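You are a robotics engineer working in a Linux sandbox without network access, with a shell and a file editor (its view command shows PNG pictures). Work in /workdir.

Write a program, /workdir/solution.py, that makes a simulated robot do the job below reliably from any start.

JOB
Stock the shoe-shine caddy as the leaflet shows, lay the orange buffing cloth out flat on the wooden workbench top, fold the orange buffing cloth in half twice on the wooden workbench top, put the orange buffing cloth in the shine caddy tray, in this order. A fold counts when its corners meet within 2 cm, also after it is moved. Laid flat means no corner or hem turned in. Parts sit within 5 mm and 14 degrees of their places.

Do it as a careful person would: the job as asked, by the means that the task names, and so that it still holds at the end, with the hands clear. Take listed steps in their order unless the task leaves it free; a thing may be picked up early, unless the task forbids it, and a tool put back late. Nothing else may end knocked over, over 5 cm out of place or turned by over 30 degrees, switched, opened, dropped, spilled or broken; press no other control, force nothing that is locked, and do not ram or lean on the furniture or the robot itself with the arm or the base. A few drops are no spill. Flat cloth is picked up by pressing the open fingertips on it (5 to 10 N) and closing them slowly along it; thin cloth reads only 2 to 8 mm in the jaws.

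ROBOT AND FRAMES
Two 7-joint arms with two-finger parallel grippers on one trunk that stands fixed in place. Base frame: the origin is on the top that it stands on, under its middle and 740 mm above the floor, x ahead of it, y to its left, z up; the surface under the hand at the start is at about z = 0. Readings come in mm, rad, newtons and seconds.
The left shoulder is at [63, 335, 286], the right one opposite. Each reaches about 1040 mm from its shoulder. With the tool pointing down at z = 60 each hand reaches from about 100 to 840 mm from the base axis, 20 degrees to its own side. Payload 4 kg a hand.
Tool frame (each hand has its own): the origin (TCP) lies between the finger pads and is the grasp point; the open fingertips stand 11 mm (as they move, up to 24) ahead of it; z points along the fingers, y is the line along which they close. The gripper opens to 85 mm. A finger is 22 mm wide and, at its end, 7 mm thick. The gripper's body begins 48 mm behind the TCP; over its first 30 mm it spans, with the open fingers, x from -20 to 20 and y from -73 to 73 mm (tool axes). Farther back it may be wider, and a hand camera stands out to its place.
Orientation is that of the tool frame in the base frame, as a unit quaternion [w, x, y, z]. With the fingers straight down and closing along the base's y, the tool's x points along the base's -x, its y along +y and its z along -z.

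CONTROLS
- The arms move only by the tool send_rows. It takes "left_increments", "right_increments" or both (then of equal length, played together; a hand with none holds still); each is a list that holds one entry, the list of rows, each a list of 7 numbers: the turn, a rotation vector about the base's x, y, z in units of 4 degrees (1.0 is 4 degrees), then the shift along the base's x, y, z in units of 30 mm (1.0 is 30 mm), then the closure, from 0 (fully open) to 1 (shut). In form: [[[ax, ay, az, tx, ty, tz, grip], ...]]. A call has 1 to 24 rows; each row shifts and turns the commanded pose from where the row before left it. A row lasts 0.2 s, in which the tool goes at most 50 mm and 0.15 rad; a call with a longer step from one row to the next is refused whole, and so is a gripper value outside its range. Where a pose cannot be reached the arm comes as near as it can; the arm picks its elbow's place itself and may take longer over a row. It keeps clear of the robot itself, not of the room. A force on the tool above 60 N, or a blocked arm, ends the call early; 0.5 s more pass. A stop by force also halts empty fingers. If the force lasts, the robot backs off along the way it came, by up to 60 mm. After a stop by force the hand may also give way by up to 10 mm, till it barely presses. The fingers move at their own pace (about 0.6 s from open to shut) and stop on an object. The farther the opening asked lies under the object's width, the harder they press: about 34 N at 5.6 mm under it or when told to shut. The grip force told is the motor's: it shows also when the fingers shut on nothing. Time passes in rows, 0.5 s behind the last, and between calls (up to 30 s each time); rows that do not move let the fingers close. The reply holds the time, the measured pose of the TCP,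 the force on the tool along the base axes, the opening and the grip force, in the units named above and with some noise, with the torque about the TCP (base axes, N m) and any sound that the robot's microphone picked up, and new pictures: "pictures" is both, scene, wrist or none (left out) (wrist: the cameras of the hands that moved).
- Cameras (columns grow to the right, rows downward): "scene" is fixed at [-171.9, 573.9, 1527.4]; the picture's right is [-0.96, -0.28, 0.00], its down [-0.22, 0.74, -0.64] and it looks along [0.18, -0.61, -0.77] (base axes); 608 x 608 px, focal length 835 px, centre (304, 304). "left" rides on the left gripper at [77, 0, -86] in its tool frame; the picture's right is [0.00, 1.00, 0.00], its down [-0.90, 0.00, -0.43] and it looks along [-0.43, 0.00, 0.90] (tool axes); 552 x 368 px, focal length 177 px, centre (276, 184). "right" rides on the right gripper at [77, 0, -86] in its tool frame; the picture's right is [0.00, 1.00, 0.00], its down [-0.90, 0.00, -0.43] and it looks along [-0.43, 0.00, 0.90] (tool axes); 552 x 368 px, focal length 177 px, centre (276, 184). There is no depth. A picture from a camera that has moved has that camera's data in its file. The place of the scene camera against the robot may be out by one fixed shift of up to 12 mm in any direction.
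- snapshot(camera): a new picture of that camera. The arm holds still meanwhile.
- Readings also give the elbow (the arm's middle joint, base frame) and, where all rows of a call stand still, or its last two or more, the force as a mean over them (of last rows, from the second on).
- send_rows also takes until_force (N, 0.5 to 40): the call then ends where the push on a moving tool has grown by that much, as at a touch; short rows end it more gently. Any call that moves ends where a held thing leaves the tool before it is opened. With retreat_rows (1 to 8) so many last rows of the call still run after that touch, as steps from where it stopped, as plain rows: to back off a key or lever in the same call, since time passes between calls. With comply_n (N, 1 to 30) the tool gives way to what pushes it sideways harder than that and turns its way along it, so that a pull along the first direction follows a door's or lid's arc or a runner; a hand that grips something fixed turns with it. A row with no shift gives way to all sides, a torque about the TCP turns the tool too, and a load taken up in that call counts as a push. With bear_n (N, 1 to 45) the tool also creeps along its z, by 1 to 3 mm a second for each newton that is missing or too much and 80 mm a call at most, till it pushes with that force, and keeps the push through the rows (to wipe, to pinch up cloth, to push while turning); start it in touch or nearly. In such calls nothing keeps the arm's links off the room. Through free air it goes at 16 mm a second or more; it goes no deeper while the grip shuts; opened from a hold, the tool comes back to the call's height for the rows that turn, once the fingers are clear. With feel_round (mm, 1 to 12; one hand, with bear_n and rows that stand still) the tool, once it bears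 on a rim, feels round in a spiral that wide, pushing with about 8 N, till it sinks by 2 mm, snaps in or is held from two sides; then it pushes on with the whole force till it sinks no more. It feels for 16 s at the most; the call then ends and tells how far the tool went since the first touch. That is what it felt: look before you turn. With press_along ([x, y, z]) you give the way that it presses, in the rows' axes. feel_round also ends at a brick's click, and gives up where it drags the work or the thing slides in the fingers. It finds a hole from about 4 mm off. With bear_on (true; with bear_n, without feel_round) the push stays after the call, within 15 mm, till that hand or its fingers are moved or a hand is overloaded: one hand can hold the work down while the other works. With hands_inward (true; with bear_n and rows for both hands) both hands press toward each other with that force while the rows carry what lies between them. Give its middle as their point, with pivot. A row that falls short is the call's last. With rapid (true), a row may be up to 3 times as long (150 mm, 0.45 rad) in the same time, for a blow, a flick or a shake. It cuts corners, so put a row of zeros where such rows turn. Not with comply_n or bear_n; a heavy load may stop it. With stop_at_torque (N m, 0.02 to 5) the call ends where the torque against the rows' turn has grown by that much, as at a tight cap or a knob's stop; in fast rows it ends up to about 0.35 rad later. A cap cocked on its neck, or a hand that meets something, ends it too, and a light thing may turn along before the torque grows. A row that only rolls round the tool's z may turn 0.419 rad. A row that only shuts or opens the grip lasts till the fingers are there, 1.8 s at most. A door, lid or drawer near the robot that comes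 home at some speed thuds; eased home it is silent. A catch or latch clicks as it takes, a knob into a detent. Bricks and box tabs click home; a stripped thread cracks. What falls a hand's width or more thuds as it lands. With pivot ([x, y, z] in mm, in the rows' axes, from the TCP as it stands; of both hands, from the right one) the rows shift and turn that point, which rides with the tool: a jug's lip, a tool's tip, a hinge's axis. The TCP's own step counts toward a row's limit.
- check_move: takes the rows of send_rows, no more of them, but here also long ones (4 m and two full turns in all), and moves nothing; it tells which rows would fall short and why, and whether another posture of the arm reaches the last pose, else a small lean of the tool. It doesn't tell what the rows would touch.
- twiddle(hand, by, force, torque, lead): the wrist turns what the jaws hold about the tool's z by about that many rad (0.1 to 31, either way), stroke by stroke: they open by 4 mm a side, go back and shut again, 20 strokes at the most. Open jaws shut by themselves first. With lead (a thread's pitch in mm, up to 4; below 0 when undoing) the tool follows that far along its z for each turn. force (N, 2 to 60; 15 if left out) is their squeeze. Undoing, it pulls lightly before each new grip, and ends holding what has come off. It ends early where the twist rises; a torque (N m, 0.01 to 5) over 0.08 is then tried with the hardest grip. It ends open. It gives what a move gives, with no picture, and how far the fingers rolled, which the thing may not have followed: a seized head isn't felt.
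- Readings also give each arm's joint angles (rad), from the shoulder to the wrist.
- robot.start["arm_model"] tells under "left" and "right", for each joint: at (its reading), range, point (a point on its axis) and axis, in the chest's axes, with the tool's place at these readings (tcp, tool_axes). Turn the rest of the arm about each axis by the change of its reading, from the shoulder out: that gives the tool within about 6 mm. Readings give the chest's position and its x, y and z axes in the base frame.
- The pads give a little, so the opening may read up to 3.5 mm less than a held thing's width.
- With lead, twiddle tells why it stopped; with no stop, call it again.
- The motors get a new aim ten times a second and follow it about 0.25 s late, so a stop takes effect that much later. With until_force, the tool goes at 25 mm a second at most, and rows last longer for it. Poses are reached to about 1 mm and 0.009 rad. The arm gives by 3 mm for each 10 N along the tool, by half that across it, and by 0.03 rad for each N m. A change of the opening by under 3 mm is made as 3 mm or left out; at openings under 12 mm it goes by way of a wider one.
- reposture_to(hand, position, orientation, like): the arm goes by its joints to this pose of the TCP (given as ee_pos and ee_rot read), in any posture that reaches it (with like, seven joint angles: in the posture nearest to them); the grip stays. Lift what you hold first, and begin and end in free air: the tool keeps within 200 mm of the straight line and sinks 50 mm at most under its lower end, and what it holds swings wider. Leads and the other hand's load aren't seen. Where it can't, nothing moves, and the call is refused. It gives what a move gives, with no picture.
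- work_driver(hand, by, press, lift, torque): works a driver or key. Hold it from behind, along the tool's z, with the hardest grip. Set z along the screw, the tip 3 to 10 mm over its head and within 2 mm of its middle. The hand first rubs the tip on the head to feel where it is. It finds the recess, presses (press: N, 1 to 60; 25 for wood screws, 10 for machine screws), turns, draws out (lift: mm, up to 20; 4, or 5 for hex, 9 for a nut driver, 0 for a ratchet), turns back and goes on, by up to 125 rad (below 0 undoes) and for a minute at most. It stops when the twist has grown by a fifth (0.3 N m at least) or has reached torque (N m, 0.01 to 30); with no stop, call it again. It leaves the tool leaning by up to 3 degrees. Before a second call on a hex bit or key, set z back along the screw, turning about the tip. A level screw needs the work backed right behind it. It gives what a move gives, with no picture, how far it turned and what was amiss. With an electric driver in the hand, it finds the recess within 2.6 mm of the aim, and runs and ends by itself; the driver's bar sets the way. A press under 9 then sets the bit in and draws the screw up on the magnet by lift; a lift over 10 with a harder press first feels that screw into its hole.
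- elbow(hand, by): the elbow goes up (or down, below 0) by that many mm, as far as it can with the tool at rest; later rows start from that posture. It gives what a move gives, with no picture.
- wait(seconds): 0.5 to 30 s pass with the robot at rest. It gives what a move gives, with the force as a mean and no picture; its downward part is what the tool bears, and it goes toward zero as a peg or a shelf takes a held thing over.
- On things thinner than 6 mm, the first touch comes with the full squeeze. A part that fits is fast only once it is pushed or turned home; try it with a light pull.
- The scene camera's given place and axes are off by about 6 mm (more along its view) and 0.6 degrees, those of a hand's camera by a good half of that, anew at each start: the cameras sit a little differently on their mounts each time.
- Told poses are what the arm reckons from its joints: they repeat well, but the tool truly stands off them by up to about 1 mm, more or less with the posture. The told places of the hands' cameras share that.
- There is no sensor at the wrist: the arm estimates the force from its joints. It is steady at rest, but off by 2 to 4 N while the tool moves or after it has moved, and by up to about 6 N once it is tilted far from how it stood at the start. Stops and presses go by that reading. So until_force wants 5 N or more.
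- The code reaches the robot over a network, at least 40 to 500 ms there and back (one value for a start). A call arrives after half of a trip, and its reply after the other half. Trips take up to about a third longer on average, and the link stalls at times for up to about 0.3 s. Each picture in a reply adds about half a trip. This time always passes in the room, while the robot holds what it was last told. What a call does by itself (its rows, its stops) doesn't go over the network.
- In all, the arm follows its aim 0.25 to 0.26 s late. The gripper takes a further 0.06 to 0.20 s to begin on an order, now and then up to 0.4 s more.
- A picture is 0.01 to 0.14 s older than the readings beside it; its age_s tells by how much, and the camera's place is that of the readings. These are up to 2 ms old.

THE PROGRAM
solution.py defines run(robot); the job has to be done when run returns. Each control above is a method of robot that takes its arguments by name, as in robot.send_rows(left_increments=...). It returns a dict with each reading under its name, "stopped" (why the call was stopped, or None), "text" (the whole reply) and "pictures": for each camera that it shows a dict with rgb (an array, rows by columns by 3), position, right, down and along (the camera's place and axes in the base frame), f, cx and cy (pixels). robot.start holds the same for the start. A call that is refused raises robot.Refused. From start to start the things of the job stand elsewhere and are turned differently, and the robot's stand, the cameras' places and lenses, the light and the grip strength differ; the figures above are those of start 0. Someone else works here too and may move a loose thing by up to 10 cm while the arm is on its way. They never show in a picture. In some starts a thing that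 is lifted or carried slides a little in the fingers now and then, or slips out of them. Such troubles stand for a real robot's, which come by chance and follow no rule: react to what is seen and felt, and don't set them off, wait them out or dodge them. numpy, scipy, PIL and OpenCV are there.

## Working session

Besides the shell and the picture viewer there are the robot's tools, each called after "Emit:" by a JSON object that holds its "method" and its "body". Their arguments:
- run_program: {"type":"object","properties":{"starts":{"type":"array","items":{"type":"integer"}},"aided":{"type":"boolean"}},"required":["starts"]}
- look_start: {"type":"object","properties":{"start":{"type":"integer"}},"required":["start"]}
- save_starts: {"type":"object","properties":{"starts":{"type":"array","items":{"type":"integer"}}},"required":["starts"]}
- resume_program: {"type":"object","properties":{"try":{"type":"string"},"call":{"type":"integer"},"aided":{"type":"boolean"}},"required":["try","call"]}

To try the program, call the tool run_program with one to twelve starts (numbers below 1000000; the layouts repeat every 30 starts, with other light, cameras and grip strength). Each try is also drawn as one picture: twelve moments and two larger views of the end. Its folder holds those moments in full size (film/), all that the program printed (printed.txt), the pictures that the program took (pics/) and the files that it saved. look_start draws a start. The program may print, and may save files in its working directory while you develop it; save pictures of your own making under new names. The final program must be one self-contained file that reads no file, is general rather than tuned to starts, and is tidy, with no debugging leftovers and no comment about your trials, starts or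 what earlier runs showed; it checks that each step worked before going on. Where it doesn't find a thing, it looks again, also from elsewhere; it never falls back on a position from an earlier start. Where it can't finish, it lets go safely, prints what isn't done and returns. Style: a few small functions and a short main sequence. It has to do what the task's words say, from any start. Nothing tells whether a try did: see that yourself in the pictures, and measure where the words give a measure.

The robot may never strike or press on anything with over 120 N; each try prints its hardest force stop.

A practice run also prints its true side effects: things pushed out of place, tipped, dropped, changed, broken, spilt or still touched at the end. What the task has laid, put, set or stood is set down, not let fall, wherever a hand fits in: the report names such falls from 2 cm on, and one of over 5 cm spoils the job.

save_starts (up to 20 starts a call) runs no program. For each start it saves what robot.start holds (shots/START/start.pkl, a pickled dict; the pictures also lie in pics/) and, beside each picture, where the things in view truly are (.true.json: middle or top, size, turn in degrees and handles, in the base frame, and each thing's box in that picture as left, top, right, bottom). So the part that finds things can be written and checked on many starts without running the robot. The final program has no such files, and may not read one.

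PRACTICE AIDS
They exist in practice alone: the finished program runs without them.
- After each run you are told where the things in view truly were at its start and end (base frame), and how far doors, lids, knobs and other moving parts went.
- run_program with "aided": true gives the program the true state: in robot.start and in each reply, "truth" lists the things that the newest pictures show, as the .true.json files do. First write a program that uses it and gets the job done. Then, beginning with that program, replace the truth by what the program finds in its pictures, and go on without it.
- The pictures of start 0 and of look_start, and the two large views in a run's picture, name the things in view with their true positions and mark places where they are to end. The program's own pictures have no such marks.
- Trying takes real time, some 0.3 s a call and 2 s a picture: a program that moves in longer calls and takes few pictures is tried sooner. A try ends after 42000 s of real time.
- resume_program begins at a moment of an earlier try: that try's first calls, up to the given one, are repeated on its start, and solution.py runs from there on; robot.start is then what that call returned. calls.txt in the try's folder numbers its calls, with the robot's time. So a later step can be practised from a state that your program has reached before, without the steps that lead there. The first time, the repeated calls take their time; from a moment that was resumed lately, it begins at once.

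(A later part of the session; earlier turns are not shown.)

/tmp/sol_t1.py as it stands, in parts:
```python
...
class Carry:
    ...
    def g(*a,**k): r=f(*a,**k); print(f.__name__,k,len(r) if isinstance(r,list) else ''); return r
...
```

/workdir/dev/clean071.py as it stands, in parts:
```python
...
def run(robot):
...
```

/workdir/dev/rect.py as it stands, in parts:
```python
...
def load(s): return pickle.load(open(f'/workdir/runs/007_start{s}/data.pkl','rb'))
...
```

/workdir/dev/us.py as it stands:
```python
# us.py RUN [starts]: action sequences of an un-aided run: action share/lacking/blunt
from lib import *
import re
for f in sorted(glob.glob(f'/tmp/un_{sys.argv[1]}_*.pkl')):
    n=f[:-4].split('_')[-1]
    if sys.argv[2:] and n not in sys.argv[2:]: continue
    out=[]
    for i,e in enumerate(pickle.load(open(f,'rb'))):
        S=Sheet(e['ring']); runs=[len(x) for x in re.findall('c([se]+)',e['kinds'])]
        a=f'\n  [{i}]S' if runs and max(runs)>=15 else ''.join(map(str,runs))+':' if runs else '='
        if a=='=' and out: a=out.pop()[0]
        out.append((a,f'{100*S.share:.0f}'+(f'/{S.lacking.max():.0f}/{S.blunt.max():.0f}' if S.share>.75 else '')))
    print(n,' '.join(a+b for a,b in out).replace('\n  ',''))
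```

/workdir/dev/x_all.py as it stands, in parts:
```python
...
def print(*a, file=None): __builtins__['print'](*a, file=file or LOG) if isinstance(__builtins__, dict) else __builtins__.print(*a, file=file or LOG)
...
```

Emit:
{"method": "run_program", "body": {"starts": [75,76,77,78,79,80,81,82,83,84,85,86]}}

```text
start 75: the program ran to its end; ended at 2939 s after 1045 calls; force stops 0; side effects: none; picture: runs/071_start75/film.png
truly, at the start (base frame, mm): black polish tin middle [68.0, -743.0, 24.0], turned 48.0 degrees; tan polish tin middle [200.0, -712.0, 24.0], turned -90.0 degrees; leather cream bottle middle [169.0, -784.0, 36.0], turned 27.0 degrees; polish dauber middle [270.0, -712.0, 55.0], turned -90.0 degrees; orange buffing cloth middle [143.0, -162.0, 21.0], its own corners [[107.0, -132.0, 1.0], [48.0, -178.0, 21.0], [184.0, -113.0, 8.0], [175.0, -56.0, 1.0]], 19% lying open; wooden workbench top top [340.0, -340.0, 0.0], turned -90.0 degrees; shine caddy tray top [181.0, -535.0, 18.0], turned -90.0 degrees; blue work t-shirt middle [482.0, 143.0, 44.0], its own corners (two of the hem, then the upper outer ends) [[388.0, 135.0, 4.0], [492.0, 161.0, 2.0], [401.0, 14.0, 12.0], [413.0, 202.0, 1.0]], the middle of its top edge [592.0, 111.0, 4.0], 12% lying open; shining board middle [145.0, -590.0, 6.0], turned -90.0 degrees; wooden shine caddy middle [145.0, -535.0, 28.0], turned -90.0 degrees; caddy leaflet middle [444.0, -335.0, 133.0], turned -86.0 degrees
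truly, at the end (base frame, mm): black polish tin middle [35.0, -462.0, 30.0], turned 18.0 degrees; tan polish tin middle [35.0, -525.0, 30.0], turned -118.0 degrees; leather cream bottle middle [36.0, -579.0, 54.0], turned 7.0 degrees; polish dauber middle [35.0, -622.0, 61.0], turned -131.0 degrees; orange buffing cloth middle [189.0, -539.0, 23.0], its own corners [[258.0, -462.0, 21.0], [255.0, -466.0, 23.0], [256.0, -461.0, 23.0], [242.0, -479.0, 42.0]], 26% lying open; wooden workbench top top [340.0, -340.0, 0.0], turned -90.0 degrees; shine caddy tray top [181.0, -536.0, 18.0], turned -90.0 degrees; caddy leaflet middle [455.0, -342.0, 133.0], turned -83.0 degrees; blue work t-shirt middle [482.0, 143.0, 44.0], its own corners (two of the hem, then the upper outer ends) [[388.0, 135.0, 4.0], [492.0, 161.0, 2.0], [401.0, 14.0, 12.0], [413.0, 202.0, 1.0]], the middle of its top edge [592.0, 111.0, 4.0], 12% lying open
Beginning again, since the cloth does not lie neatly in the tray.
The caddy is stocked, and the folded cloth lies in its tray.

start 76: the program ran to its end; ended at 4177 s after 1627 calls; force stops 0; side effects: none; picture: runs/071_start76/film.png
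truly, at the start (base frame, mm): black polish tin middle [5.0, -728.0, 24.0], turned 28.0 degrees; tan polish tin middle [222.0, -789.0, 18.0], turned -169.0 degrees; leather cream bottle middle [140.0, -740.0, 48.0], turned 37.0 degrees; polish dauber middle [343.0, -697.0, 13.0], turned 70.0 degrees; orange buffing cloth middle [180.0, -225.0, 17.0], its own corners [[135.0, -202.0, 1.0], [79.0, -242.0, 12.0], [243.0, -198.0, 2.0], [244.0, -142.0, 11.0]], 25% lying open; wooden workbench top top [340.0, -340.0, 0.0], turned -90.0 degrees; shine caddy tray top [181.0, -535.0, 18.0], turned -90.0 degrees; caddy leaflet middle [458.0, -356.0, 133.0], turned -102.0 degrees; blue work t-shirt middle [482.0, 143.0, 44.0], its own corners (two of the hem, then the upper outer ends) [[388.0, 135.0, 4.0], [492.0, 161.0, 2.0], [401.0, 14.0, 12.0], [413.0, 202.0, 1.0]], the middle of its top edge [592.0, 111.0, 4.0], 12% lying open; wooden shine caddy middle [145.0, -535.0, 28.0], turned -90.0 degrees; shining board middle [145.0, -590.0, 6.0], turned -90.0 degrees
truly, at the end (base frame, mm): black polish tin middle [35.0, -461.0, 30.0], turned 9.0 degrees; tan polish tin middle [35.0, -525.0, 30.0], turned -93.0 degrees; leather cream bottle middle [35.0, -578.0, 54.0], turned 27.0 degrees; polish dauber middle [35.0, -622.0, 61.0], turned 25.0 degrees; orange buffing cloth middle [189.0, -529.0, 23.0], its own corners [[257.0, -451.0, 25.0], [254.0, -450.0, 24.0], [260.0, -459.0, 35.0], [255.0, -457.0, 27.0]], 26% lying open; wooden workbench top top [340.0, -340.0, 0.0], turned -90.0 degrees; shine caddy tray top [181.0, -535.0, 18.0], turned -90.0 degrees; caddy leaflet middle [468.0, -365.0, 133.0], turned -99.0 degrees; blue work t-shirt middle [482.0, 143.0, 44.0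], its own corners (two of the hem, then the upper outer ends) [[388.0, 135.0, 4.0], [492.0, 161.0, 2.0], [401.0, 14.0, 12.0], [413.0, 202.0, 1.0]], the middle of its top edge [592.0, 111.0, 4.0], 12% lying open
Beginning again, since the corners of the first fold do not meet.
Beginning again, since the corners of the first fold do not meet.
Beginning again, since the corners of the first fold do not meet.
The caddy is stocked, and the folded cloth lies in its tray.

start 77: the program ran to its end; ended at 1640 s after 661 calls; force stops 0; side effects: none; picture: runs/071_start77/film.png
truly, at the start (base frame, mm): black polish tin middle [16.0, -763.0, 24.0], turned 69.0 degrees; tan polish tin middle [176.0, -726.0, 24.0], turned -78.0 degrees; leather cream bottle middle [206.0, -790.0, 36.0], turned 85.0 degrees; polish dauber middle [276.0, -687.0, 55.0], turned -23.0 degrees; orange buffing cloth middle [196.0, -159.0, 20.0], its own corners [[146.0, -133.0, 1.0], [102.0, -197.0, 27.0], [236.0, -111.0, 12.0], [240.0, -68.0, 1.0]], 22% lying open; wooden workbench top top [340.0, -340.0, 0.0], turned -90.0 degrees; shine caddy tray top [181.0, -535.0, 18.0], turned -90.0 degrees; blue work t-shirt middle [482.0, 143.0, 44.0], its own corners (two of the hem, then the upper outer ends) [[388.0, 135.0, 4.0], [492.0, 161.0, 2.0], [401.0, 14.0, 12.0], [413.0, 202.0, 1.0]], the middle of its top edge [592.0, 111.0, 4.0], 12% lying open; shining board middle [145.0, -590.0, 6.0], turned -90.0 degrees; wooden shine caddy middle [145.0, -535.0, 28.0], turned -90.0 degrees; caddy leaflet middle [465.0, -317.0, 133.0], turned -99.0 degrees
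truly, at the end (base frame, mm): black polish tin middle [36.0, -461.0, 30.0], turned 39.0 degrees; tan polish tin middle [36.0, -524.0, 30.0], turned -98.0 degrees; leather cream bottle middle [35.0, -579.0, 54.0], turned 64.0 degrees; polish dauber middle [34.0, -622.0, 61.0], turned -63.0 degrees; orange buffing cloth middle [187.0, -544.0, 22.0], its own corners [[258.0, -620.0, 22.0], [251.0, -613.0, 34.0], [257.0, -614.0, 28.0], [263.0, -616.0, 25.0]], 27% lying open; wooden workbench top top [340.0, -340.0, 0.0], turned -90.0 degrees; shine caddy tray top [181.0, -535.0, 18.0], turned -90.0 degrees; caddy leaflet middle [479.0, -321.0, 133.0], turned -88.0 degrees; blue work t-shirt middle [482.0, 143.0, 44.0], its own corners (two of the hem, then the upper outer ends) [[388.0, 135.0, 4.0], [492.0, 161.0, 2.0], [401.0, 14.0, 12.0], [413.0, 202.0, 1.0]], the middle of its top edge [592.0, 111.0, 4.0], 12% lying open
The caddy is stocked, and the folded cloth lies in its tray.

start 78: the program ran to its end; ended at 3204 s after 1298 calls; force stops 0; side effects: none; picture: runs/071_start78/film.png
truly, at the start (base frame, mm): black polish tin middle [-20.0, -729.0, 21.0], turned -40.0 degrees; tan polish tin middle [163.0, -695.0, 24.0], turned -104.0 degrees; leather cream bottle middle [128.0, -834.0, 18.0], turned 0.0 degrees; polish dauber middle [270.0, -712.0, 55.0], turned -90.0 degrees; orange buffing cloth middle [185.0, -99.0, 23.0], its own corners [[138.0, -50.0, 1.0], [86.0, -121.0, 24.0], [198.0, -61.0, 40.0], [239.0, 8.0, 10.0]], 20% lying open; wooden workbench top top [340.0, -340.0, 0.0], turned -90.0 degrees; shine caddy tray top [181.0, -535.0, 18.0], turned -90.0 degrees; blue work t-shirt middle [482.0, 143.0, 44.0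], its own corners (two of the hem, then the upper outer ends) [[388.0, 135.0, 4.0], [492.0, 161.0, 2.0], [401.0, 14.0, 12.0], [413.0, 202.0, 1.0]], the middle of its top edge [592.0, 111.0, 4.0], 12% lying open; shining board middle [145.0, -590.0, 6.0], turned -90.0 degrees; wooden shine caddy middle [145.0, -535.0, 28.0], turned -90.0 degrees; caddy leaflet middle [471.0, -348.0, 133.0], turned -101.0 degrees
truly, at the end (base frame, mm): black polish tin middle [34.0, -462.0, 30.0], turned -168.0 degrees; tan polish tin middle [34.0, -524.0, 30.0], turned -133.0 degrees; leather cream bottle middle [35.0, -579.0, 54.0], turned 166.0 degrees; polish dauber middle [35.0, -622.0, 61.0], turned -130.0 degrees; orange buffing cloth middle [184.0, -541.0, 23.0], its own corners [[262.0, -608.0, 21.0], [248.0, -610.0, 34.0], [255.0, -618.0, 19.0], [248.0, -618.0, 21.0]], 26% lying open; wooden workbench top top [340.0, -340.0, 0.0], turned -90.0 degrees; shine caddy tray top [181.0, -535.0, 18.0], turned -90.0 degrees; caddy leaflet middle [481.0, -352.0, 133.0], turned -88.0 degrees; blue work t-shirt middle [482.0, 143.0, 44.0], its own corners (two of the hem, then the upper outer ends) [[388.0, 135.0, 4.0], [492.0, 161.0, 2.0], [401.0, 14.0, 12.0], [413.0, 202.0, 1.0]], the middle of its top edge [592.0, 111.0, 4.0], 12% lying open
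The caddy is stocked, and the folded cloth lies in its tray.

start 79: the program ran to its end; ended at 7508 s after 2763 calls; force stops 0; side effects: none; picture: runs/071_start79/film.png
truly, at the start (base frame, mm): black polish tin middle [31.0, -778.0, 20.0], turned 160.0 degrees; tan polish tin middle [200.0, -712.0, 24.0], turned -90.0 degrees; leather cream bottle middle [135.0, -814.0, 18.0], turned -178.0 degrees; polish dauber middle [287.0, -758.0, 55.0], turned 102.0 degrees; orange buffing cloth middle [151.0, -139.0, 23.0], its own corners [[107.0, -133.0, 1.0], [49.0, -183.0, 19.0], [201.0, -117.0, 1.0], [185.0, -20.0, 9.0]], 21% lying open; wooden workbench top top [340.0, -340.0, 0.0], turned -90.0 degrees; shine caddy tray top [181.0, -535.0, 18.0], turned -90.0 degrees; caddy leaflet middle [458.0, -284.0, 133.0], turned -88.0 degrees; blue work t-shirt middle [482.0, 143.0, 44.0], its own corners (two of the hem, then the upper outer ends) [[388.0, 135.0, 4.0], [492.0, 161.0, 2.0], [401.0, 14.0, 12.0], [413.0, 202.0, 1.0]], the middle of its top edge [592.0, 111.0, 4.0], 12% lying open; wooden shine caddy middle [145.0, -535.0, 28.0], turned -90.0 degrees; shining board middle [145.0, -590.0, 6.0], turned -90.0 degrees
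truly, at the end (base frame, mm): black polish tin middle [34.0, -461.0, 30.0], turned -102.0 degrees; tan polish tin middle [35.0, -525.0, 30.0], turned -130.0 degrees; leather cream bottle middle [35.0, -578.0, 54.0], turned -4.0 degrees; polish dauber middle [35.0, -623.0, 61.0], turned 62.0 degrees; orange buffing cloth middle [183.0, -543.0, 23.0], its own corners [[261.0, -619.0, 20.0], [241.0, -606.0, 37.0], [254.0, -611.0, 33.0], [250.0, -614.0, 31.0]], 27% lying open; wooden workbench top top [340.0, -340.0, 0.0], turned -90.0 degrees; shine caddy tray top [181.0, -535.0, 18.0], turned -90.0 degrees; caddy leaflet middle [461.0, -289.0, 133.0], turned -89.0 degrees; blue work t-shirt middle [482.0, 142.0, 44.0], its own corners (two of the hem, then the upper outer ends) [[388.0, 135.0, 4.0], [492.0, 161.0, 2.0], [401.0, 13.0, 11.0], [413.0, 202.0, 1.0]], the middle of its top edge [592.0, 111.0, 4.0], 12% lying open
Beginning again, since the four corners did not come up together.
The caddy is stocked, and the folded cloth lies in its tray.

start 80: the program ran to its end; ended at 1888 s after 731 calls; force stops 0; side effects: none; picture: runs/071_start80/film.png
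truly, at the start (base frame, mm): black polish tin middle [-5.0, -778.0, 20.0], turned 65.0 degrees; tan polish tin middle [221.0, -803.0, 12.0], turned 92.0 degrees; leather cream bottle middle [83.0, -828.0, 18.0], turned -178.0 degrees; polish dauber middle [289.0, -758.0, 55.0], turned -20.0 degrees; orange buffing cloth middle [151.0, -175.0, 18.0], its own corners [[106.0, -151.0, 1.0], [48.0, -219.0, 15.0], [199.0, -143.0, 1.0], [197.0, -69.0, 9.0]], 25% lying open; wooden workbench top top [340.0, -340.0, 0.0], turned -90.0 degrees; shine caddy tray top [181.0, -535.0, 18.0], turned -90.0 degrees; blue work t-shirt middle [482.0, 143.0, 44.0], its own corners (two of the hem, then the upper outer ends) [[388.0, 135.0, 4.0], [492.0, 161.0, 2.0], [401.0, 14.0, 12.0], [413.0, 202.0, 1.0]], the middle of its top edge [592.0, 111.0, 4.0], 12% lying open; shining board middle [145.0, -590.0, 6.0], turned -90.0 degrees; wooden shine caddy middle [145.0, -535.0, 28.0], turned -90.0 degrees
truly, at the end (base frame, mm): black polish tin middle [35.0, -460.0, 30.0], turned 167.0 degrees; tan polish tin middle [35.0, -524.0, 30.0], turned 52.0 degrees; leather cream bottle middle [35.0, -578.0, 54.0], turned -106.0 degrees; polish dauber middle [35.0, -622.0, 61.0], turned -60.0 degrees; orange buffing cloth middle [188.0, -533.0, 22.0], its own corners [[257.0, -459.0, 27.0], [256.0, -466.0, 28.0], [258.0, -453.0, 21.0], [258.0, -455.0, 23.0]], 26% lying open; wooden workbench top top [340.0, -340.0, 0.0], turned -90.0 degrees; shine caddy tray top [181.0, -535.0, 18.0], turned -90.0 degrees; caddy leaflet middle [481.0, -381.0, 133.0], turned -72.0 degrees; blue work t-shirt middle [482.0, 143.0, 44.0], its own corners (two of the hem, then the upper outer ends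) [[388.0, 135.0, 4.0], [492.0, 161.0, 2.0], [401.0, 14.0, 12.0], [413.0, 202.0, 1.0]], the middle of its top edge [592.0, 111.0, 4.0], 12% lying open
The caddy is stocked, and the folded cloth lies in its tray.

start 81: the program ran to its end; ended at 9469 s after 3547 calls; force stops 0; side effects: none; picture: runs/071_start81/film.png
truly, at the start (base frame, mm): black polish tin middle [24.0, -713.0, 24.0], turned -113.0 degrees; tan polish tin middle [155.0, -806.0, 12.0], turned -138.0 degrees; leather cream bottle middle [131.0, -726.0, 48.0], turned -124.0 degrees; polish dauber middle [266.0, -763.0, 55.0], turned 104.0 degrees; orange buffing cloth middle [173.0, -132.0, 22.0], its own corners [[136.0, -119.0, 1.0], [77.0, -175.0, 22.0], [217.0, -112.0, 1.0], [169.0, -21.0, 1.0]], 20% lying open; wooden workbench top top [340.0, -340.0, 0.0], turned -90.0 degrees; shine caddy tray top [181.0, -535.0, 18.0], turned -90.0 degrees; caddy leaflet middle [470.0, -405.0, 133.0], turned -94.0 degrees; blue work t-shirt middle [482.0, 143.0, 44.0], its own corners (two of the hem, then the upper outer ends) [[388.0, 135.0, 4.0], [492.0, 161.0, 2.0], [401.0, 14.0, 12.0], [413.0, 202.0, 1.0]], the middle of its top edge [592.0, 111.0, 4.0], 12% lying open; wooden shine caddy middle [145.0, -535.0, 28.0], turned -90.0 degrees; shining board middle [145.0, -590.0, 6.0], turned -90.0 degrees
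truly, at the end (base frame, mm): black polish tin middle [35.0, -460.0, 30.0], turned -142.0 degrees; tan polish tin middle [34.0, -523.0, 30.0], turned -167.0 degrees; leather cream bottle middle [35.0, -579.0, 54.0], turned -143.0 degrees; polish dauber middle [35.0, -621.0, 61.0], turned 64.0 degrees; orange buffing cloth middle [388.0, -149.0, 7.0], its own corners [[445.0, -258.0, 4.0], [515.0, -33.0, 7.0], [239.0, -25.0, 9.0], [292.0, -293.0, 5.0]], 64% lying open; wooden workbench top top [340.0, -340.0, 0.0], turned -90.0 degrees; shine caddy tray top [181.0, -535.0, 18.0], turned -90.0 degrees; caddy leaflet middle [488.0, -407.0, 133.0], turned -79.0 degrees; blue work t-shirt middle [482.0, 143.0, 44.0], its own corners (two of the hem, then the upper outer ends) [[388.0, 135.0, 4.0], [492.0, 161.0, 2.0], [401.0, 14.0, 12.0], [413.0, 202.0, 1.0]], the middle of its top edge [592.0, 111.0, 4.0], 12% lying open
Not done: the cloth does not lie flat, and it is not folded and in the tray.

start 82: the program ran to its end; ended at 3206 s after 1334 calls; force stops 0; side effects: none; picture: runs/071_start82/film.png
truly, at the start (base frame, mm): black polish tin middle [448.0, -779.0, 24.0], turned -119.0 degrees; tan polish tin middle [599.0, -757.0, 12.0], turned -88.0 degrees; leather cream bottle middle [584.0, -638.0, 48.0], turned 113.0 degrees; polish dauber middle [651.0, -593.0, 55.0], turned 32.0 degrees; orange buffing cloth middle [240.0, -199.0, 20.0], its own corners [[186.0, -208.0, 1.0], [181.0, -283.0, 24.0], [269.0, -125.0, 1.0], [225.0, -86.0, 18.0]], 22% lying open; wooden workbench top top [410.0, -283.0, 0.0], turned -45.0 degrees; shine caddy tray top [436.0, -533.0, 18.0], turned -45.0 degrees; wooden shine caddy middle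 [410.0, -559.0, 28.0], turned -45.0 degrees; caddy leaflet middle [437.0, -163.0, 133.0], turned -50.0 degrees; shining board middle [449.0, -598.0, 6.0], turned -45.0 degrees
truly, at the end (base frame, mm): black polish tin middle [280.0, -584.0, 30.0], turned -120.0 degrees; tan polish tin middle [324.0, -628.0, 30.0], turned -68.0 degrees; leather cream bottle middle [362.0, -668.0, 54.0], turned 94.0 degrees; polish dauber middle [393.0, -697.0, 61.0], turned 12.0 degrees; orange buffing cloth middle [435.0, -520.0, 23.0], its own corners [[425.0, -417.0, 19.0], [426.0, -420.0, 22.0], [431.0, -418.0, 32.0], [429.0, -422.0, 32.0]], 26% lying open; wooden workbench top top [410.0, -283.0, 0.0], turned -45.0 degrees; shine caddy tray top [436.0, -533.0, 18.0], turned -45.0 degrees; caddy leaflet middle [444.0, -165.0, 133.0], turned -50.0 degrees; blue work t-shirt middle [169.0, 159.0, 44.0], its own corners (two of the hem, then the upper outer ends) [[108.0, 87.0, 4.0], [163.0, 180.0, 2.0], [204.0, 11.0, 12.0], [78.0, 152.0, 1.0]], the middle of its top edge [270.0, 214.0, 4.0], 12% lying open
Beginning again, since the corners of the first fold do not meet.
The caddy is stocked, and the folded cloth lies in its tray.

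start 83: the program ran to its end; ended at 1459 s after 541 calls; force stops 0; side effects: none; picture: runs/071_start83/film.png
truly, at the start (base frame, mm): black polish tin middle [24.0, -762.0, 24.0], turned -157.0 degrees; tan polish tin middle [201.0, -781.0, 19.0], turned 30.0 degrees; leather cream bottle middle [147.0, -707.0, 48.0], turned -16.0 degrees; polish dauber middle [17.0, -689.0, 55.0], turned 65.0 degrees; orange buffing cloth middle [243.0, -181.0, 21.0], its own corners [[194.0, -132.0, 1.0], [141.0, -181.0, 27.0], [293.0, -160.0, 1.0], [307.0, -106.0, 7.0]], 22% lying open; wooden workbench top top [340.0, -340.0, 0.0], turned -90.0 degrees; shine caddy tray top [181.0, -535.0, 18.0], turned -90.0 degrees; shining board middle [145.0, -590.0, 6.0], turned -90.0 degrees; blue work t-shirt middle [482.0, 143.0, 44.0], its own corners (two of the hem, then the upper outer ends) [[388.0, 135.0, 4.0], [492.0, 161.0, 2.0], [401.0, 14.0, 12.0], [413.0, 202.0, 1.0]], the middle of its top edge [592.0, 111.0, 4.0], 12% lying open; wooden shine caddy middle [145.0, -535.0, 28.0], turned -90.0 degrees; caddy leaflet middle [452.0, -406.0, 133.0], turned -92.0 degrees
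truly, at the end (base frame, mm): black polish tin middle [34.0, -461.0, 30.0], turned 174.0 degrees; tan polish tin middle [35.0, -525.0, 30.0], turned 153.0 degrees; leather cream bottle middle [35.0, -579.0, 54.0], turned -26.0 degrees; polish dauber middle [35.0, -622.0, 61.0], turned 66.0 degrees; orange buffing cloth middle [181.0, -544.0, 22.0], its own corners [[253.0, -602.0, 26.0], [251.0, -610.0, 25.0], [259.0, -620.0, 20.0], [256.0, -623.0, 19.0]], 27% lying open; wooden workbench top top [340.0, -340.0, 0.0], turned -90.0 degrees; shine caddy tray top [181.0, -535.0, 18.0], turned -90.0 degrees; caddy leaflet middle [454.0, -409.0, 133.0], turned -91.0 degrees; blue work t-shirt middle [482.0, 143.0, 44.0], its own corners (two of the hem, then the upper outer ends) [[388.0, 135.0, 4.0], [492.0, 161.0, 2.0], [401.0, 14.0, 12.0], [413.0, 202.0, 1.0]], the middle of its top edge [592.0, 111.0, 4.0], 12% lying open
The caddy is stocked, and the folded cloth lies in its tray.

start 84: the program ran to its end; ended at 1641 s after 664 calls; force stops 0; side effects: none; picture: runs/071_start84/film.png
truly, at the start (base frame, mm): black polish tin middle [498.0, -811.0, 21.0], turned -48.0 degrees; tan polish tin middle [581.0, -751.0, 12.0], turned 31.0 degrees; leather cream bottle middle [569.0, -623.0, 48.0], turned -92.0 degrees; polish dauber middle [644.0, -628.0, 55.0], turned -120.0 degrees; orange buffing cloth middle [237.0, -191.0, 21.0], its own corners [[175.0, -187.0, 1.0], [172.0, -270.0, 18.0], [278.0, -135.0, 1.0], [237.0, -92.0, 2.0]], 22% lying open; wooden workbench top top [410.0, -283.0, 0.0], turned -45.0 degrees; shine caddy tray top [436.0, -533.0, 18.0], turned -45.0 degrees; caddy leaflet middle [472.0, -170.0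, 133.0], turned -47.0 degrees; wooden shine caddy middle [410.0, -558.0, 28.0], turned -45.0 degrees; shining board middle [449.0, -597.0, 6.0], turned -45.0 degrees
truly, at the end (base frame, mm): black polish tin middle [281.0, -584.0, 30.0], turned 0.0 degrees; tan polish tin middle [325.0, -629.0, 30.0], turned -4.0 degrees; leather cream bottle middle [364.0, -667.0, 54.0], turned -111.0 degrees; polish dauber middle [395.0, -698.0, 61.0], turned -140.0 degrees; orange buffing cloth middle [433.0, -522.0, 23.0], its own corners [[441.0, -426.0, 25.0], [430.0, -417.0, 19.0], [433.0, -416.0, 23.0], [437.0, -419.0, 24.0]], 26% lying open; wooden workbench top top [410.0, -283.0, 0.0], turned -45.0 degrees; shine caddy tray top [436.0, -533.0, 18.0], turned -45.0 degrees; caddy leaflet middle [489.0, -170.0, 133.0], turned -39.0 degrees; blue work t-shirt middle [169.0, 159.0, 44.0], its own corners (two of the hem, then the upper outer ends) [[108.0, 87.0, 4.0], [163.0, 180.0, 2.0], [203.0, 11.0, 12.0], [78.0, 152.0, 1.0]], the middle of its top edge [270.0, 214.0, 4.0], 12% lying open
The caddy is stocked, and the folded cloth lies in its tray.

start 85: the program ran to its end; ended at 2829 s after 1101 calls; force stops 0; side effects: none; picture: runs/071_start85/film.png
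truly, at the start (base frame, mm): black polish tin middle [6.0, -742.0, 24.0], turned -132.0 degrees; tan polish tin middle [199.0, -793.0, 12.0], turned 170.0 degrees; leather cream bottle middle [111.0, -835.0, 18.0], turned 177.0 degrees; polish dauber middle [344.0, -731.0, 13.0], turned -96.0 degrees; orange buffing cloth middle [135.0, -159.0, 20.0], its own corners [[95.0, -131.0, 1.0], [42.0, -197.0, 22.0], [196.0, -128.0, 15.0], [181.0, -57.0, 2.0]], 20% lying open; wooden workbench top top [340.0, -340.0, 0.0], turned -90.0 degrees; shine caddy tray top [181.0, -535.0, 18.0], turned -90.0 degrees; blue work t-shirt middle [482.0, 143.0, 44.0], its own corners (two of the hem, then the upper outer ends) [[388.0, 135.0, 4.0], [492.0, 161.0, 2.0], [401.0, 14.0, 12.0], [413.0, 202.0, 1.0]], the middle of its top edge [592.0, 111.0, 4.0], 12% lying open; shining board middle [145.0, -590.0, 6.0], turned -90.0 degrees; wooden shine caddy middle [145.0, -535.0, 28.0], turned -90.0 degrees
truly, at the end (base frame, mm): black polish tin middle [35.0, -460.0, 30.0], turned -45.0 degrees; tan polish tin middle [35.0, -524.0, 30.0], turned 129.0 degrees; leather cream bottle middle [34.0, -578.0, 54.0], turned -58.0 degrees; polish dauber middle [34.0, -622.0, 61.0], turned -123.0 degrees; orange buffing cloth middle [187.0, -534.0, 23.0], its own corners [[264.0, -462.0, 23.0], [243.0, -460.0, 26.0], [257.0, -458.0, 30.0], [260.0, -461.0, 26.0]], 26% lying open; wooden workbench top top [340.0, -340.0, 0.0], turned -90.0 degrees; shine caddy tray top [181.0, -535.0, 18.0], turned -90.0 degrees; caddy leaflet middle [486.0, -413.0, 133.0], turned -84.0 degrees; blue work t-shirt middle [482.0, 143.0, 44.0], its own corners (two of the hem, then the upper outer ends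) [[388.0, 135.0, 4.0], [492.0, 161.0, 2.0], [401.0, 14.0, 12.0], [413.0, 202.0, 1.0]], the middle of its top edge [592.0, 111.0, 4.0], 12% lying open
Beginning again, since the folded cloth does not slide to the edge of the bench.
The caddy is stocked, and the folded cloth lies in its tray.

start 86: the program ran to its end; ended at 1918 s after 856 calls; force stops 0; side effects: none; picture: runs/071_start86/film.png
truly, at the start (base frame, mm): black polish tin middle [11.0, -748.0, 24.0], turned -19.0 degrees; tan polish tin middle [209.0, -782.0, 19.0], turned -93.0 degrees; leather cream bottle middle [136.0, -829.0, 18.0], turned 179.0 degrees; polish dauber middle [284.0, -700.0, 55.0], turned -166.0 degrees; orange buffing cloth middle [150.0, -144.0, 18.0], its own corners [[103.0, -138.0, 1.0], [52.0, -197.0, 22.0], [192.0, -107.0, 1.0], [168.0, -41.0, 2.0]], 24% lying open; wooden workbench top top [340.0, -340.0, 0.0], turned -90.0 degrees; shine caddy tray top [181.0, -535.0, 18.0], turned -90.0 degrees; caddy leaflet middle [430.0, -253.0, 133.0], turned -93.0 degrees; blue work t-shirt middle [482.0, 143.0, 44.0], its own corners (two of the hem, then the upper outer ends) [[388.0, 135.0, 4.0], [492.0, 162.0, 2.0], [401.0, 14.0, 12.0], [413.0, 202.0, 1.0]], the middle of its top edge [592.0, 111.0, 4.0], 12% lying open; wooden shine caddy middle [145.0, -535.0, 28.0], turned -90.0 degrees; shining board middle [145.0, -590.0, 6.0], turned -90.0 degrees
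truly, at the end (base frame, mm): black polish tin middle [34.0, -462.0, 30.0], turned -39.0 degrees; tan polish tin middle [35.0, -525.0, 30.0], turned 147.0 degrees; leather cream bottle middle [35.0, -578.0, 54.0], turned 38.0 degrees; polish dauber middle [35.0, -623.0, 61.0], turned 154.0 degrees; orange buffing cloth middle [188.0, -531.0, 24.0], its own corners [[254.0, -447.0, 19.0], [243.0, -449.0, 25.0], [254.0, -451.0, 27.0], [254.0, -455.0, 28.0]], 26% lying open; wooden workbench top top [340.0, -340.0, 0.0], turned -90.0 degrees; shine caddy tray top [181.0, -535.0, 18.0], turned -90.0 degrees; caddy leaflet middle [440.0, -260.0, 133.0], turned -86.0 degrees; blue work t-shirt middle [482.0, 143.0, 44.0], its own corners (two of the hem, then the upper outer ends) [[388.0, 135.0, 4.0], [492.0, 162.0, 2.0], [401.0, 14.0, 12.0], [413.0, 202.0, 1.0]], the middle of its top edge [592.0, 111.0, 4.0], 12% lying open
Beginning again, since the cloth did not stay in hand for its first fold.
The caddy is stocked, and the folded cloth lies in its tray.
```

```bash
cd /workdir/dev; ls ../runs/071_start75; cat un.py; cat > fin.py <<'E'
import numpy as np
from itertools import combinations
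K={75:[[258,-462,21],[255,-466,23],[256,-461,23],[242,-479,42]],76:[[257,-451,25],[254,-450,24],[260,-459,35],[255,-457,27]],77:[[258,-620,22],[251,-613,34],[257,-614,28],[263,-616,25]],78:[[262,-608,21],[248,-610,34],[255,-618,19],[248,-618,21]],79:[[261,-619,20],[241,-606,37],[254,-611,33],[250,-614,31]],80:[[257,-459,27],[256,-466,28],[258,-453,21],[258,-455,23]],82:[[425,-417,19],[426,-420,22],[431,-418,32],[429,-422,32]],83:[[253,-602,26],[251,-610,25],[259,-620,20],[256,-623,19]],84:[[441,-426,25],[430,-417,19],[433,-416,23],[437,-419,24]],85:[[264,-462,23],[243,-460,26],[257,-458,30],[260,-461,26]],86:[[254,-447,19],[243,-449,25],[254,-451,27],[254,-455,28]]}
for n,k in K.items():
    k=np.array(k,float); print(n,[round(np.linalg.norm(a-b)) for a,b in combinations(k,2)],'xy',max(round(np.linalg.norm((a-b)[:2])) for a,b in combinations(k,2)))
E
python3 fin.py
```

```text
calls.txt
film
film.png
pics
printed.txt
solution.py
# un.py RUN : sheets from the pictures of an un-aided run
from lib import *
for d in sorted(glob.glob(f'/workdir/runs/{sys.argv[1]}_start*')):
    n=int(d.split('start')[1]); hands,b=bench_of(2 if n%30 in LAYOUT_B else 1)
    calls=[l.split() for l in open(d+'/calls.txt') if l[0].isdigit()]; T={int(c[0]):(float(c[1]),c[3]) for c in calls}
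    snaps=[k for k in sorted(T) if T[k][1]=='snapshot']; files=sorted([f for f in glob.glob(d+'/pics/*_right.json') if '/000_' not in f],key=lambda f:int(f.split('/')[-1].split('_')[0]))
    out=[]; V=[]
    for k,f in zip(snaps,files):
        p={a:np.array(v) if isinstance(v,list) else v for a,v in json.load(open(f)).items()}; p['rgb']=cv2.imread(f[:-4]+'png')[:,:,::-1].copy()
        rot=np.array([p['right'],p['down'],p['along']]).T@np.array([[0,1,0],[-.903,0,-.43],[-.43,0,.903]]); pos=p['position']-rot@[77,0,-86]
        if len(V)<3: V.append(View(p,pos,rot,85,np.zeros(6))); b.wood=wood_tone(V); continue
        if T[k-1][1]!='reposture_to' and abs(p['position'][2]-525)>6: continue
        v=View(p,pos,rot,36,np.zeros(6)); ring=cloth_outline(v,b)
        if ring is None: continue
        S=Sheet(ring); N=260; s=1.7 if p['position'][2]>450 else 1.1
        I,J=np.meshgrid(np.arange(N),np.arange(N)); X=np.stack([(I-N/2)*s,(N/2-J)*s,I*0],-1)@b.caddy.axes.T+S.middle
        out.append(dict(call=k,t=T[k][0],ring=ring,h=p['position'][2],file=f,im=sample(p['rgb'],v.project(X))[:,:,::-1].copy(),kinds=''.join(T[j][1][0] for j in range(([0]+snaps)[snaps.index(k)]+1,k))))
    pickle.dump(out,open(f'/tmp/un_{sys.argv[1]}_{n}.pkl','wb'))
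    print(n,len(out),' '.join((f'[{i}]' if i%10==0 else '')+str(round(100*area_of(e['ring'])/CLOTH**2)) for i,e in enumerate(out)))
75 [5, 3, 31, 5, 26, 30] xy 23
76 [3, 13, 7, 15, 8, 10] xy 11
77 [16, 9, 7, 9, 15, 7] xy 12
78 [19, 12, 17, 18, 15, 7] xy 17
79 [29, 17, 16, 14, 13, 5] xy 24
80 [7, 9, 6, 15, 12, 3] xy 13
82 [4, 14, 14, 11, 11, 4] xy 6
83 [8, 20, 22, 14, 15, 4] xy 21
84 [15, 13, 8, 5, 9, 5] xy 14
85 [21, 11, 5, 15, 17, 6] xy 21
86 [13, 9, 12, 11, 13, 4] xy 13
```

```bash
cd /workdir/dev; python3 un.py 071 > /dev/null; python3 us.py 071; cat ug.py uz.py
```

```text
75 =15 [2]S22 [3]S38 [4]S68 7:66 [7]S76/88/19 [9]S94/21/7 7:94/12/6 11:48 7:47 10:46 9:24 7:24 10:24 5:21 [20]S32 [21]S30 7:29 [24]S28 [26]S40 [27]S60 [29]S89/31/29 111111:88/33/19 [31]S93/26/11 1111:93/15/13 7:93/13/11 7:94/12/10 11:48 7:48 10:47 9:24 7:24 10:24 5:23
76 =23 [1]S37 [2]S44 [4]S87/64/26 [6]S87/51/29 11:87/52/31 12:65 [11]S98/6/11 11:97/6/7 11:50 [16]S47 [18]S44 [20]S46 [22]S35 [23]S63 9:25 [27]S28 [28]S37 [29]S68 [31]S91/37/17 1111:92/34/12 7:95/13/10 7:95/13/10 7:95/15/9 7:94/11/7 11:47 [40]S50 [42]S96/11/8 7:96/13/8 7:95/9/7 10:47 [48]S48 [50]S53 [52]S93/11/47 [53]S90/28/52 12:70 [56]S29 [58]S48 [60]S46 [62]S28 [63]S24 [64]S25 [65]S36 [66]S42 [68]S42 [70]S93/16/47 [71]S85/45/43 12:70 [73]S90/31/17 1111:94/17/10 7:96/12/9 11:49 7:49 10:47 9:26 7:26 10:25 5:24
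77 =19 [1]S25 [3]S30 [4]S51 [6]S86/35/28 [7]S96/9/8 1111:96/8/7 10:49 7:49 10:48 8:25 7:25 10:25 5:24
78 =18 [2]S51 [3]S51 [5]S56 7:52 [8]S39 [9]S43 [11]S45 [13]S49 [15]S81/46/11 [16]S85/41/12 [17]S90/49/19 111111:91/51/20 11:91/49/21 11:91/47/20 13:73 [22]S83/54/21 [23]S81/38/26 [24]S76/81/12 [26]S80/56/15 [27]S80/47/11 [29]S88/33/10 11:87/31/9 7:90/29/13 7:89/27/10 [34]S90/30/10 7:89/26/8 12:68 7:65 [40]S36 [42]S48 [44]S66 [45]S35 [46]S69 [48]S88/45/16 111111:91/28/8 7:92/26/3 7:94/15/4 7:95/9/5 11:49 7:49 10:48 9:24 7:25 10:25 5:24
79 =19 [2]S34 [3]S83/48/18 [4]S90/30/10 7:91/47/10 7:91/44/10 12:67 [8]S88/36/11 11:88/38/9 [10]S89/19/15 11:90/23/15 12:65 [14]S92/27/23 1111:87/50/20 [16]S92/29/27 1111:87/46/31 13:69 7:63 [21]S64 [23]S77/90/46 [25]S78/84/21 [27]S41 [28]S70 [30]S41 [32]S39 [33]S32 [35]S21 [37]S29 [39]S35 [41]S37 [43]S67 9:55 9:68 [49]S59 [51]S56 [53]S56 [55]S34 [56]S62 [58]S62 [60]S62 [62]S60 [64]S62 [66]S40 [67]S60 [69]S60 [71]S59 [73]S58 [75]S32 [76]S77/66/21 [77]S75/66/19 [79]S65 [81]S81/38/41 [82]S66 [84]S79/88/18 [86]S91/30/40 [87]S90/38/43 12:66 [90]S94/15/17 1111:94/11/14 11:96/8/14 7:97/9/12 7:96/8/11 11:95/9/13 7:97/6/12 7:96/8/7 10:49 7:49 10:47 9:25 7:25 10:25 6:17 [106]S33 [107]S39 [109]S31 [111]S37 [113]S31 [114]S37 [116]S74 [117]S75/82/23 [118]S73 [119]S72 [120]S35 [122]S63 [124]S33 [125]S86/42/18 1111:90/28/9 7:90/28/5 7:89/31/7 [129]S94/17/17 11:93/19/19 12:76/52/33 [132]S93/18/13 11:93/15/14 7:94/13/12 7:94/13/12 7:95/16/11 11:94/14/12 7:94/13/11 7:94/13/11 [140]S95/14/8 11:96/12/6 7:94/12/7 10:49 7:49 10:48 8:24 7:24 10:24 5:23
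80 =22 [2]S43 [3]S63 [5]S86/46/16 1111:88/42/12 7:89/40/11 7:89/39/12 7:93/28/11 7:92/38/9 [11]S88/45/8 1111:91/38/11 7:91/30/11 7:90/37/7 13:65 [17]S85/34/7 11:95/15/6 7:95/9/5 10:49 7:49 10:47 9:24 7:24 10:24 5:23
81 =17 [2]S36 [3]S77/87/31 [5]S87/47/9 11:89/45/13 7:94/27/11 7:96/22/11 [10]S96/21/12 11:95/22/10 7:96/18/10 7:95/18/11 7:95/23/9 13:78/61/19 [16]S85/34/18 [17]S86/41/11 7:87/51/10 7:87/52/12 14:72 [21]S90/33/20 11:91/32/12 7:93/30/6 7:93/25/10 7:94/19/22 [26]S95/28/8 7:94/20/6 7:94/27/9 12:67 [31]S92/23/34 111111:92/22/16 [33]S95/19/15 11:94/21/15 11:94/21/16 12:73 [37]S89/36/10 1111:92/25/7 7:92/26/6 [41]S92/26/7 11:93/24/6 7:93/26/7 12:75 [46]S88/35/21 111111:93/21/22 11:95/22/22 [49]S94/25/21 1111:93/24/21 11:93/24/20 13:64 [54]S85/41/21 [56]S92/20/18 11111111:87/32/23 11:93/21/22 11:94/20/21 12:72 [62]S81/59/19 [63]S85/36/17 [64]S81/61/26 [65]S87/35/17 1111:92/19/22 11:94/21/22 [69]S93/20/22 1111:93/24/21 11:94/23/21 14:77/69/26 [73]S89/25/13 111111:92/26/12 11:92/26/10 7:93/21/8 7:93/24/7 [79]S93/22/22 1111:91/27/30 11:92/26/28 12:73 [83]S35 [85]S74 [86]S83/61/26 [87]S89/25/28 11111111:92/17/27 [90]S84/62/17 13:76/84/16 [92]S94/21/9 1111:93/25/9 7:94/18/10 7:94/21/9 [96]S93/25/19 11:91/27/17 12:71 [100]S82/50/12 [102]S87/48/23 1111:89/41/24 11:93/20/15 [105]S53 [107]S52 [108]S63 [110]S83/64/13 [112]S79/50/19 [114]S90/43/12 1111:92/20/19 [116]S93/32/14 11:93/33/10 11:93/29/14 11:93/28/14 7:93/27/7 7:92/25/6 7:93/31/9 7:93/31/10 13:77/46/15 [125]S95/20/6 7:95/16/5 7:94/25/9 [128]S93/19/8 11:95/21/6 7:96/19/5 7:94/25/8 12:74 [133]S95/21/7 7:95/19/6 7:95/24/7 [136]S95/21/10 7:94/18/9 7:94/25/5 7:94/29/9 12:77/45/11 [141]S89/26/17 11111111:87/32/20
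82 =19 [3]S35 [4]S46 [6]S78/64/15 [7]S95/14/19 11:94/9/14 7:95/11/15 7:96/11/17 11:94/11/16 [12]S92/38/14 1111:91/35/13 7:91/27/12 7:96/8/23 12:76/63/26 [17]S96/14/7 11:98/4/7 11:98/2/6 11:50 [23]S49 [25]S50 [27]S94/25/11 11:93/25/12 7:93/29/8 7:93/27/8 [31]S89/30/16 11:89/30/18 12:74 [34]S84/57/10 [35]S85/61/10 12:77/41/23 [37]S95/17/8 11:96/18/9 7:96/19/6 7:96/18/7 [41]S95/28/6 7:94/25/6 7:96/16/6 7:96/15/7 7:97/9/4 10:49 10:48 10:48 8:25 7:25 7:25 10:24 5:24
83 =19 [1]S34 [2]S54 [4]S88/41/10 11:88/31/8 7:93/15/6 7:93/17/6 7:94/13/5 11:48 7:48 10:45 9:24 7:24 10:24 5:23
84 =20 [3]S37 [4]S45 [6]S71 [7]S90/59/10 11:93/32/10 7:94/21/6 7:93/12/7 7:96/10/7 7:97/7/7 10:50 10:50 10:49 8:25 7:25 7:25 10:25 5:24
85 =16 [2]S31 [3]S29 [5]S49 [7]S73 [8]S84/82/13 [9]S87/71/13 12:77/43/18 [11]S97/8/6 10:49 7:49 10:48 10:46 10:45 10:45 10:45 10:45 [22]S32 [23]S39 [25]S50 [27]S44 [29]S45 7:45 [32]S42 [33]S54 [35]S90/47/22 1111:88/44/23 [37]S91/19/43 14:75 [39]S92/17/6 7:95/13/9 7:94/13/8 11:48 7:48 10:47 8:24 7:25 10:24 5:23
86 =22 [2]S40 [3]S41 [5]S95/17/14 1111:96/6/18 1111:96/7/18 [8]S96/11/20 1111:95/9/19 12:66 [12]S97/8/13 11:98/6/6 7:87/34/6 [16]S98/4/5 11:98/6/7 11:48 7:48 10:46 10:46 9:25 7:25 10:25 5:23
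# ug.py out cols scale RUN:start:first:last
from lib import *
ims=[]; cols=int(sys.argv[2]); sc=float(sys.argv[3])
for a in sys.argv[4:]:
    R,n,i0,i1=a.split(':'); D=pickle.load(open(f'/tmp/un_{R}_{n}.pkl','rb'))
    for i in range(int(i0),min(int(i1)+1,len(D))):
        im=cv2.resize(D[i]['im'],None,fx=sc,fy=sc,interpolation=cv2.INTER_AREA if sc<1 else cv2.INTER_CUBIC)
        cv2.putText(im,f"{i}:{round(100*area_of(D[i]['ring'])/CLOTH**2)}",(2,im.shape[0]-4),0,.45,(255,255,255),1); ims.append(im)
ims+=[ims[0]*0]*(-len(ims)%cols); cv2.imwrite(sys.argv[1],np.vstack([np.hstack(ims[i:i+cols]) for i in range(0,len(ims),cols)]))
# uz.py out cols RUN:start:first:last : zoom on the bluntest corner
from lib import *
ims=[]; cols=int(sys.argv[2])
for a in sys.argv[3:]:
    R,n,i0,i1=a.split(':'); D=pickle.load(open(f'/tmp/un_{R}_{n}.pkl','rb'))
    for i in range(int(i0),min(int(i1)+1,len(D))):
        e=D[i]; S=Sheet(e['ring']); f=e['file']
        p={a:np.array(v) if isinstance(v,list) else v for a,v in json.load(open(f)).items()}; p['rgb']=cv2.imread(f[:-4]+'png')[:,:,::-1].copy()
        rot=np.array([p['right'],p['down'],p['along']]).T@np.array([[0,1,0],[-.903,0,-.43],[-.43,0,.903]]); pos=p['position']-rot@[77,0,-86]
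        v=View(p,pos,rot,36,np.zeros(6)); k=S.blunt.argmax(); c=S.corners[k]; d=unit(S.middle-c); F=Frame(*(c+35*d)[:2],bearing(d)+np.pi/2)
        N=200; I,J=np.meshgrid(np.arange(N),np.arange(N)); X=F.world(np.stack([(I-N/2)*.7,(N/2-J)*.7,I*0+3],-1))
        uv=v.project(X).astype(np.float32); im=cv2.remap(p['rgb'],uv[...,0],uv[...,1],cv2.INTER_CUBIC)[:,:,::-1].copy()
        cv2.putText(im,f"{i}: b{S.blunt[k]:.0f} t{e['t']:.0f} c{e['call']}",(2,N-4),0,.45,(255,255,255),1); ims.append(im)
ims+=[ims[0]*0]*(-len(ims)%cols); cv2.imwrite(sys.argv[1],np.vstack([np.hstack(ims[i:i+cols]) for i in range(0,len(ims),cols)]))
```

```bash
cd /workdir/dev; python3 - <<'E'
import pickle,subprocess
a=[]
for n in (75,79,83,85,78,80):
    L=len(pickle.load(open(f'/tmp/un_071_{n}.pkl','rb'))); a+=[f'071:{n}:{L-8}:{L-7}',f'071:{n}:{L-5}:{L-4}',f'071:{n}:{L-2}:{L-1}']
subprocess.run(['python3','ug.py','/workdir/view/g.png','6','1.0']+a)
E
python3 ug.py /workdir/view/g2.png 7 0.85 071:81:8:14 071:81:26:28 071:81:37:43 071:81:92:95 071:81:125:138
```

```text
(no output)
```

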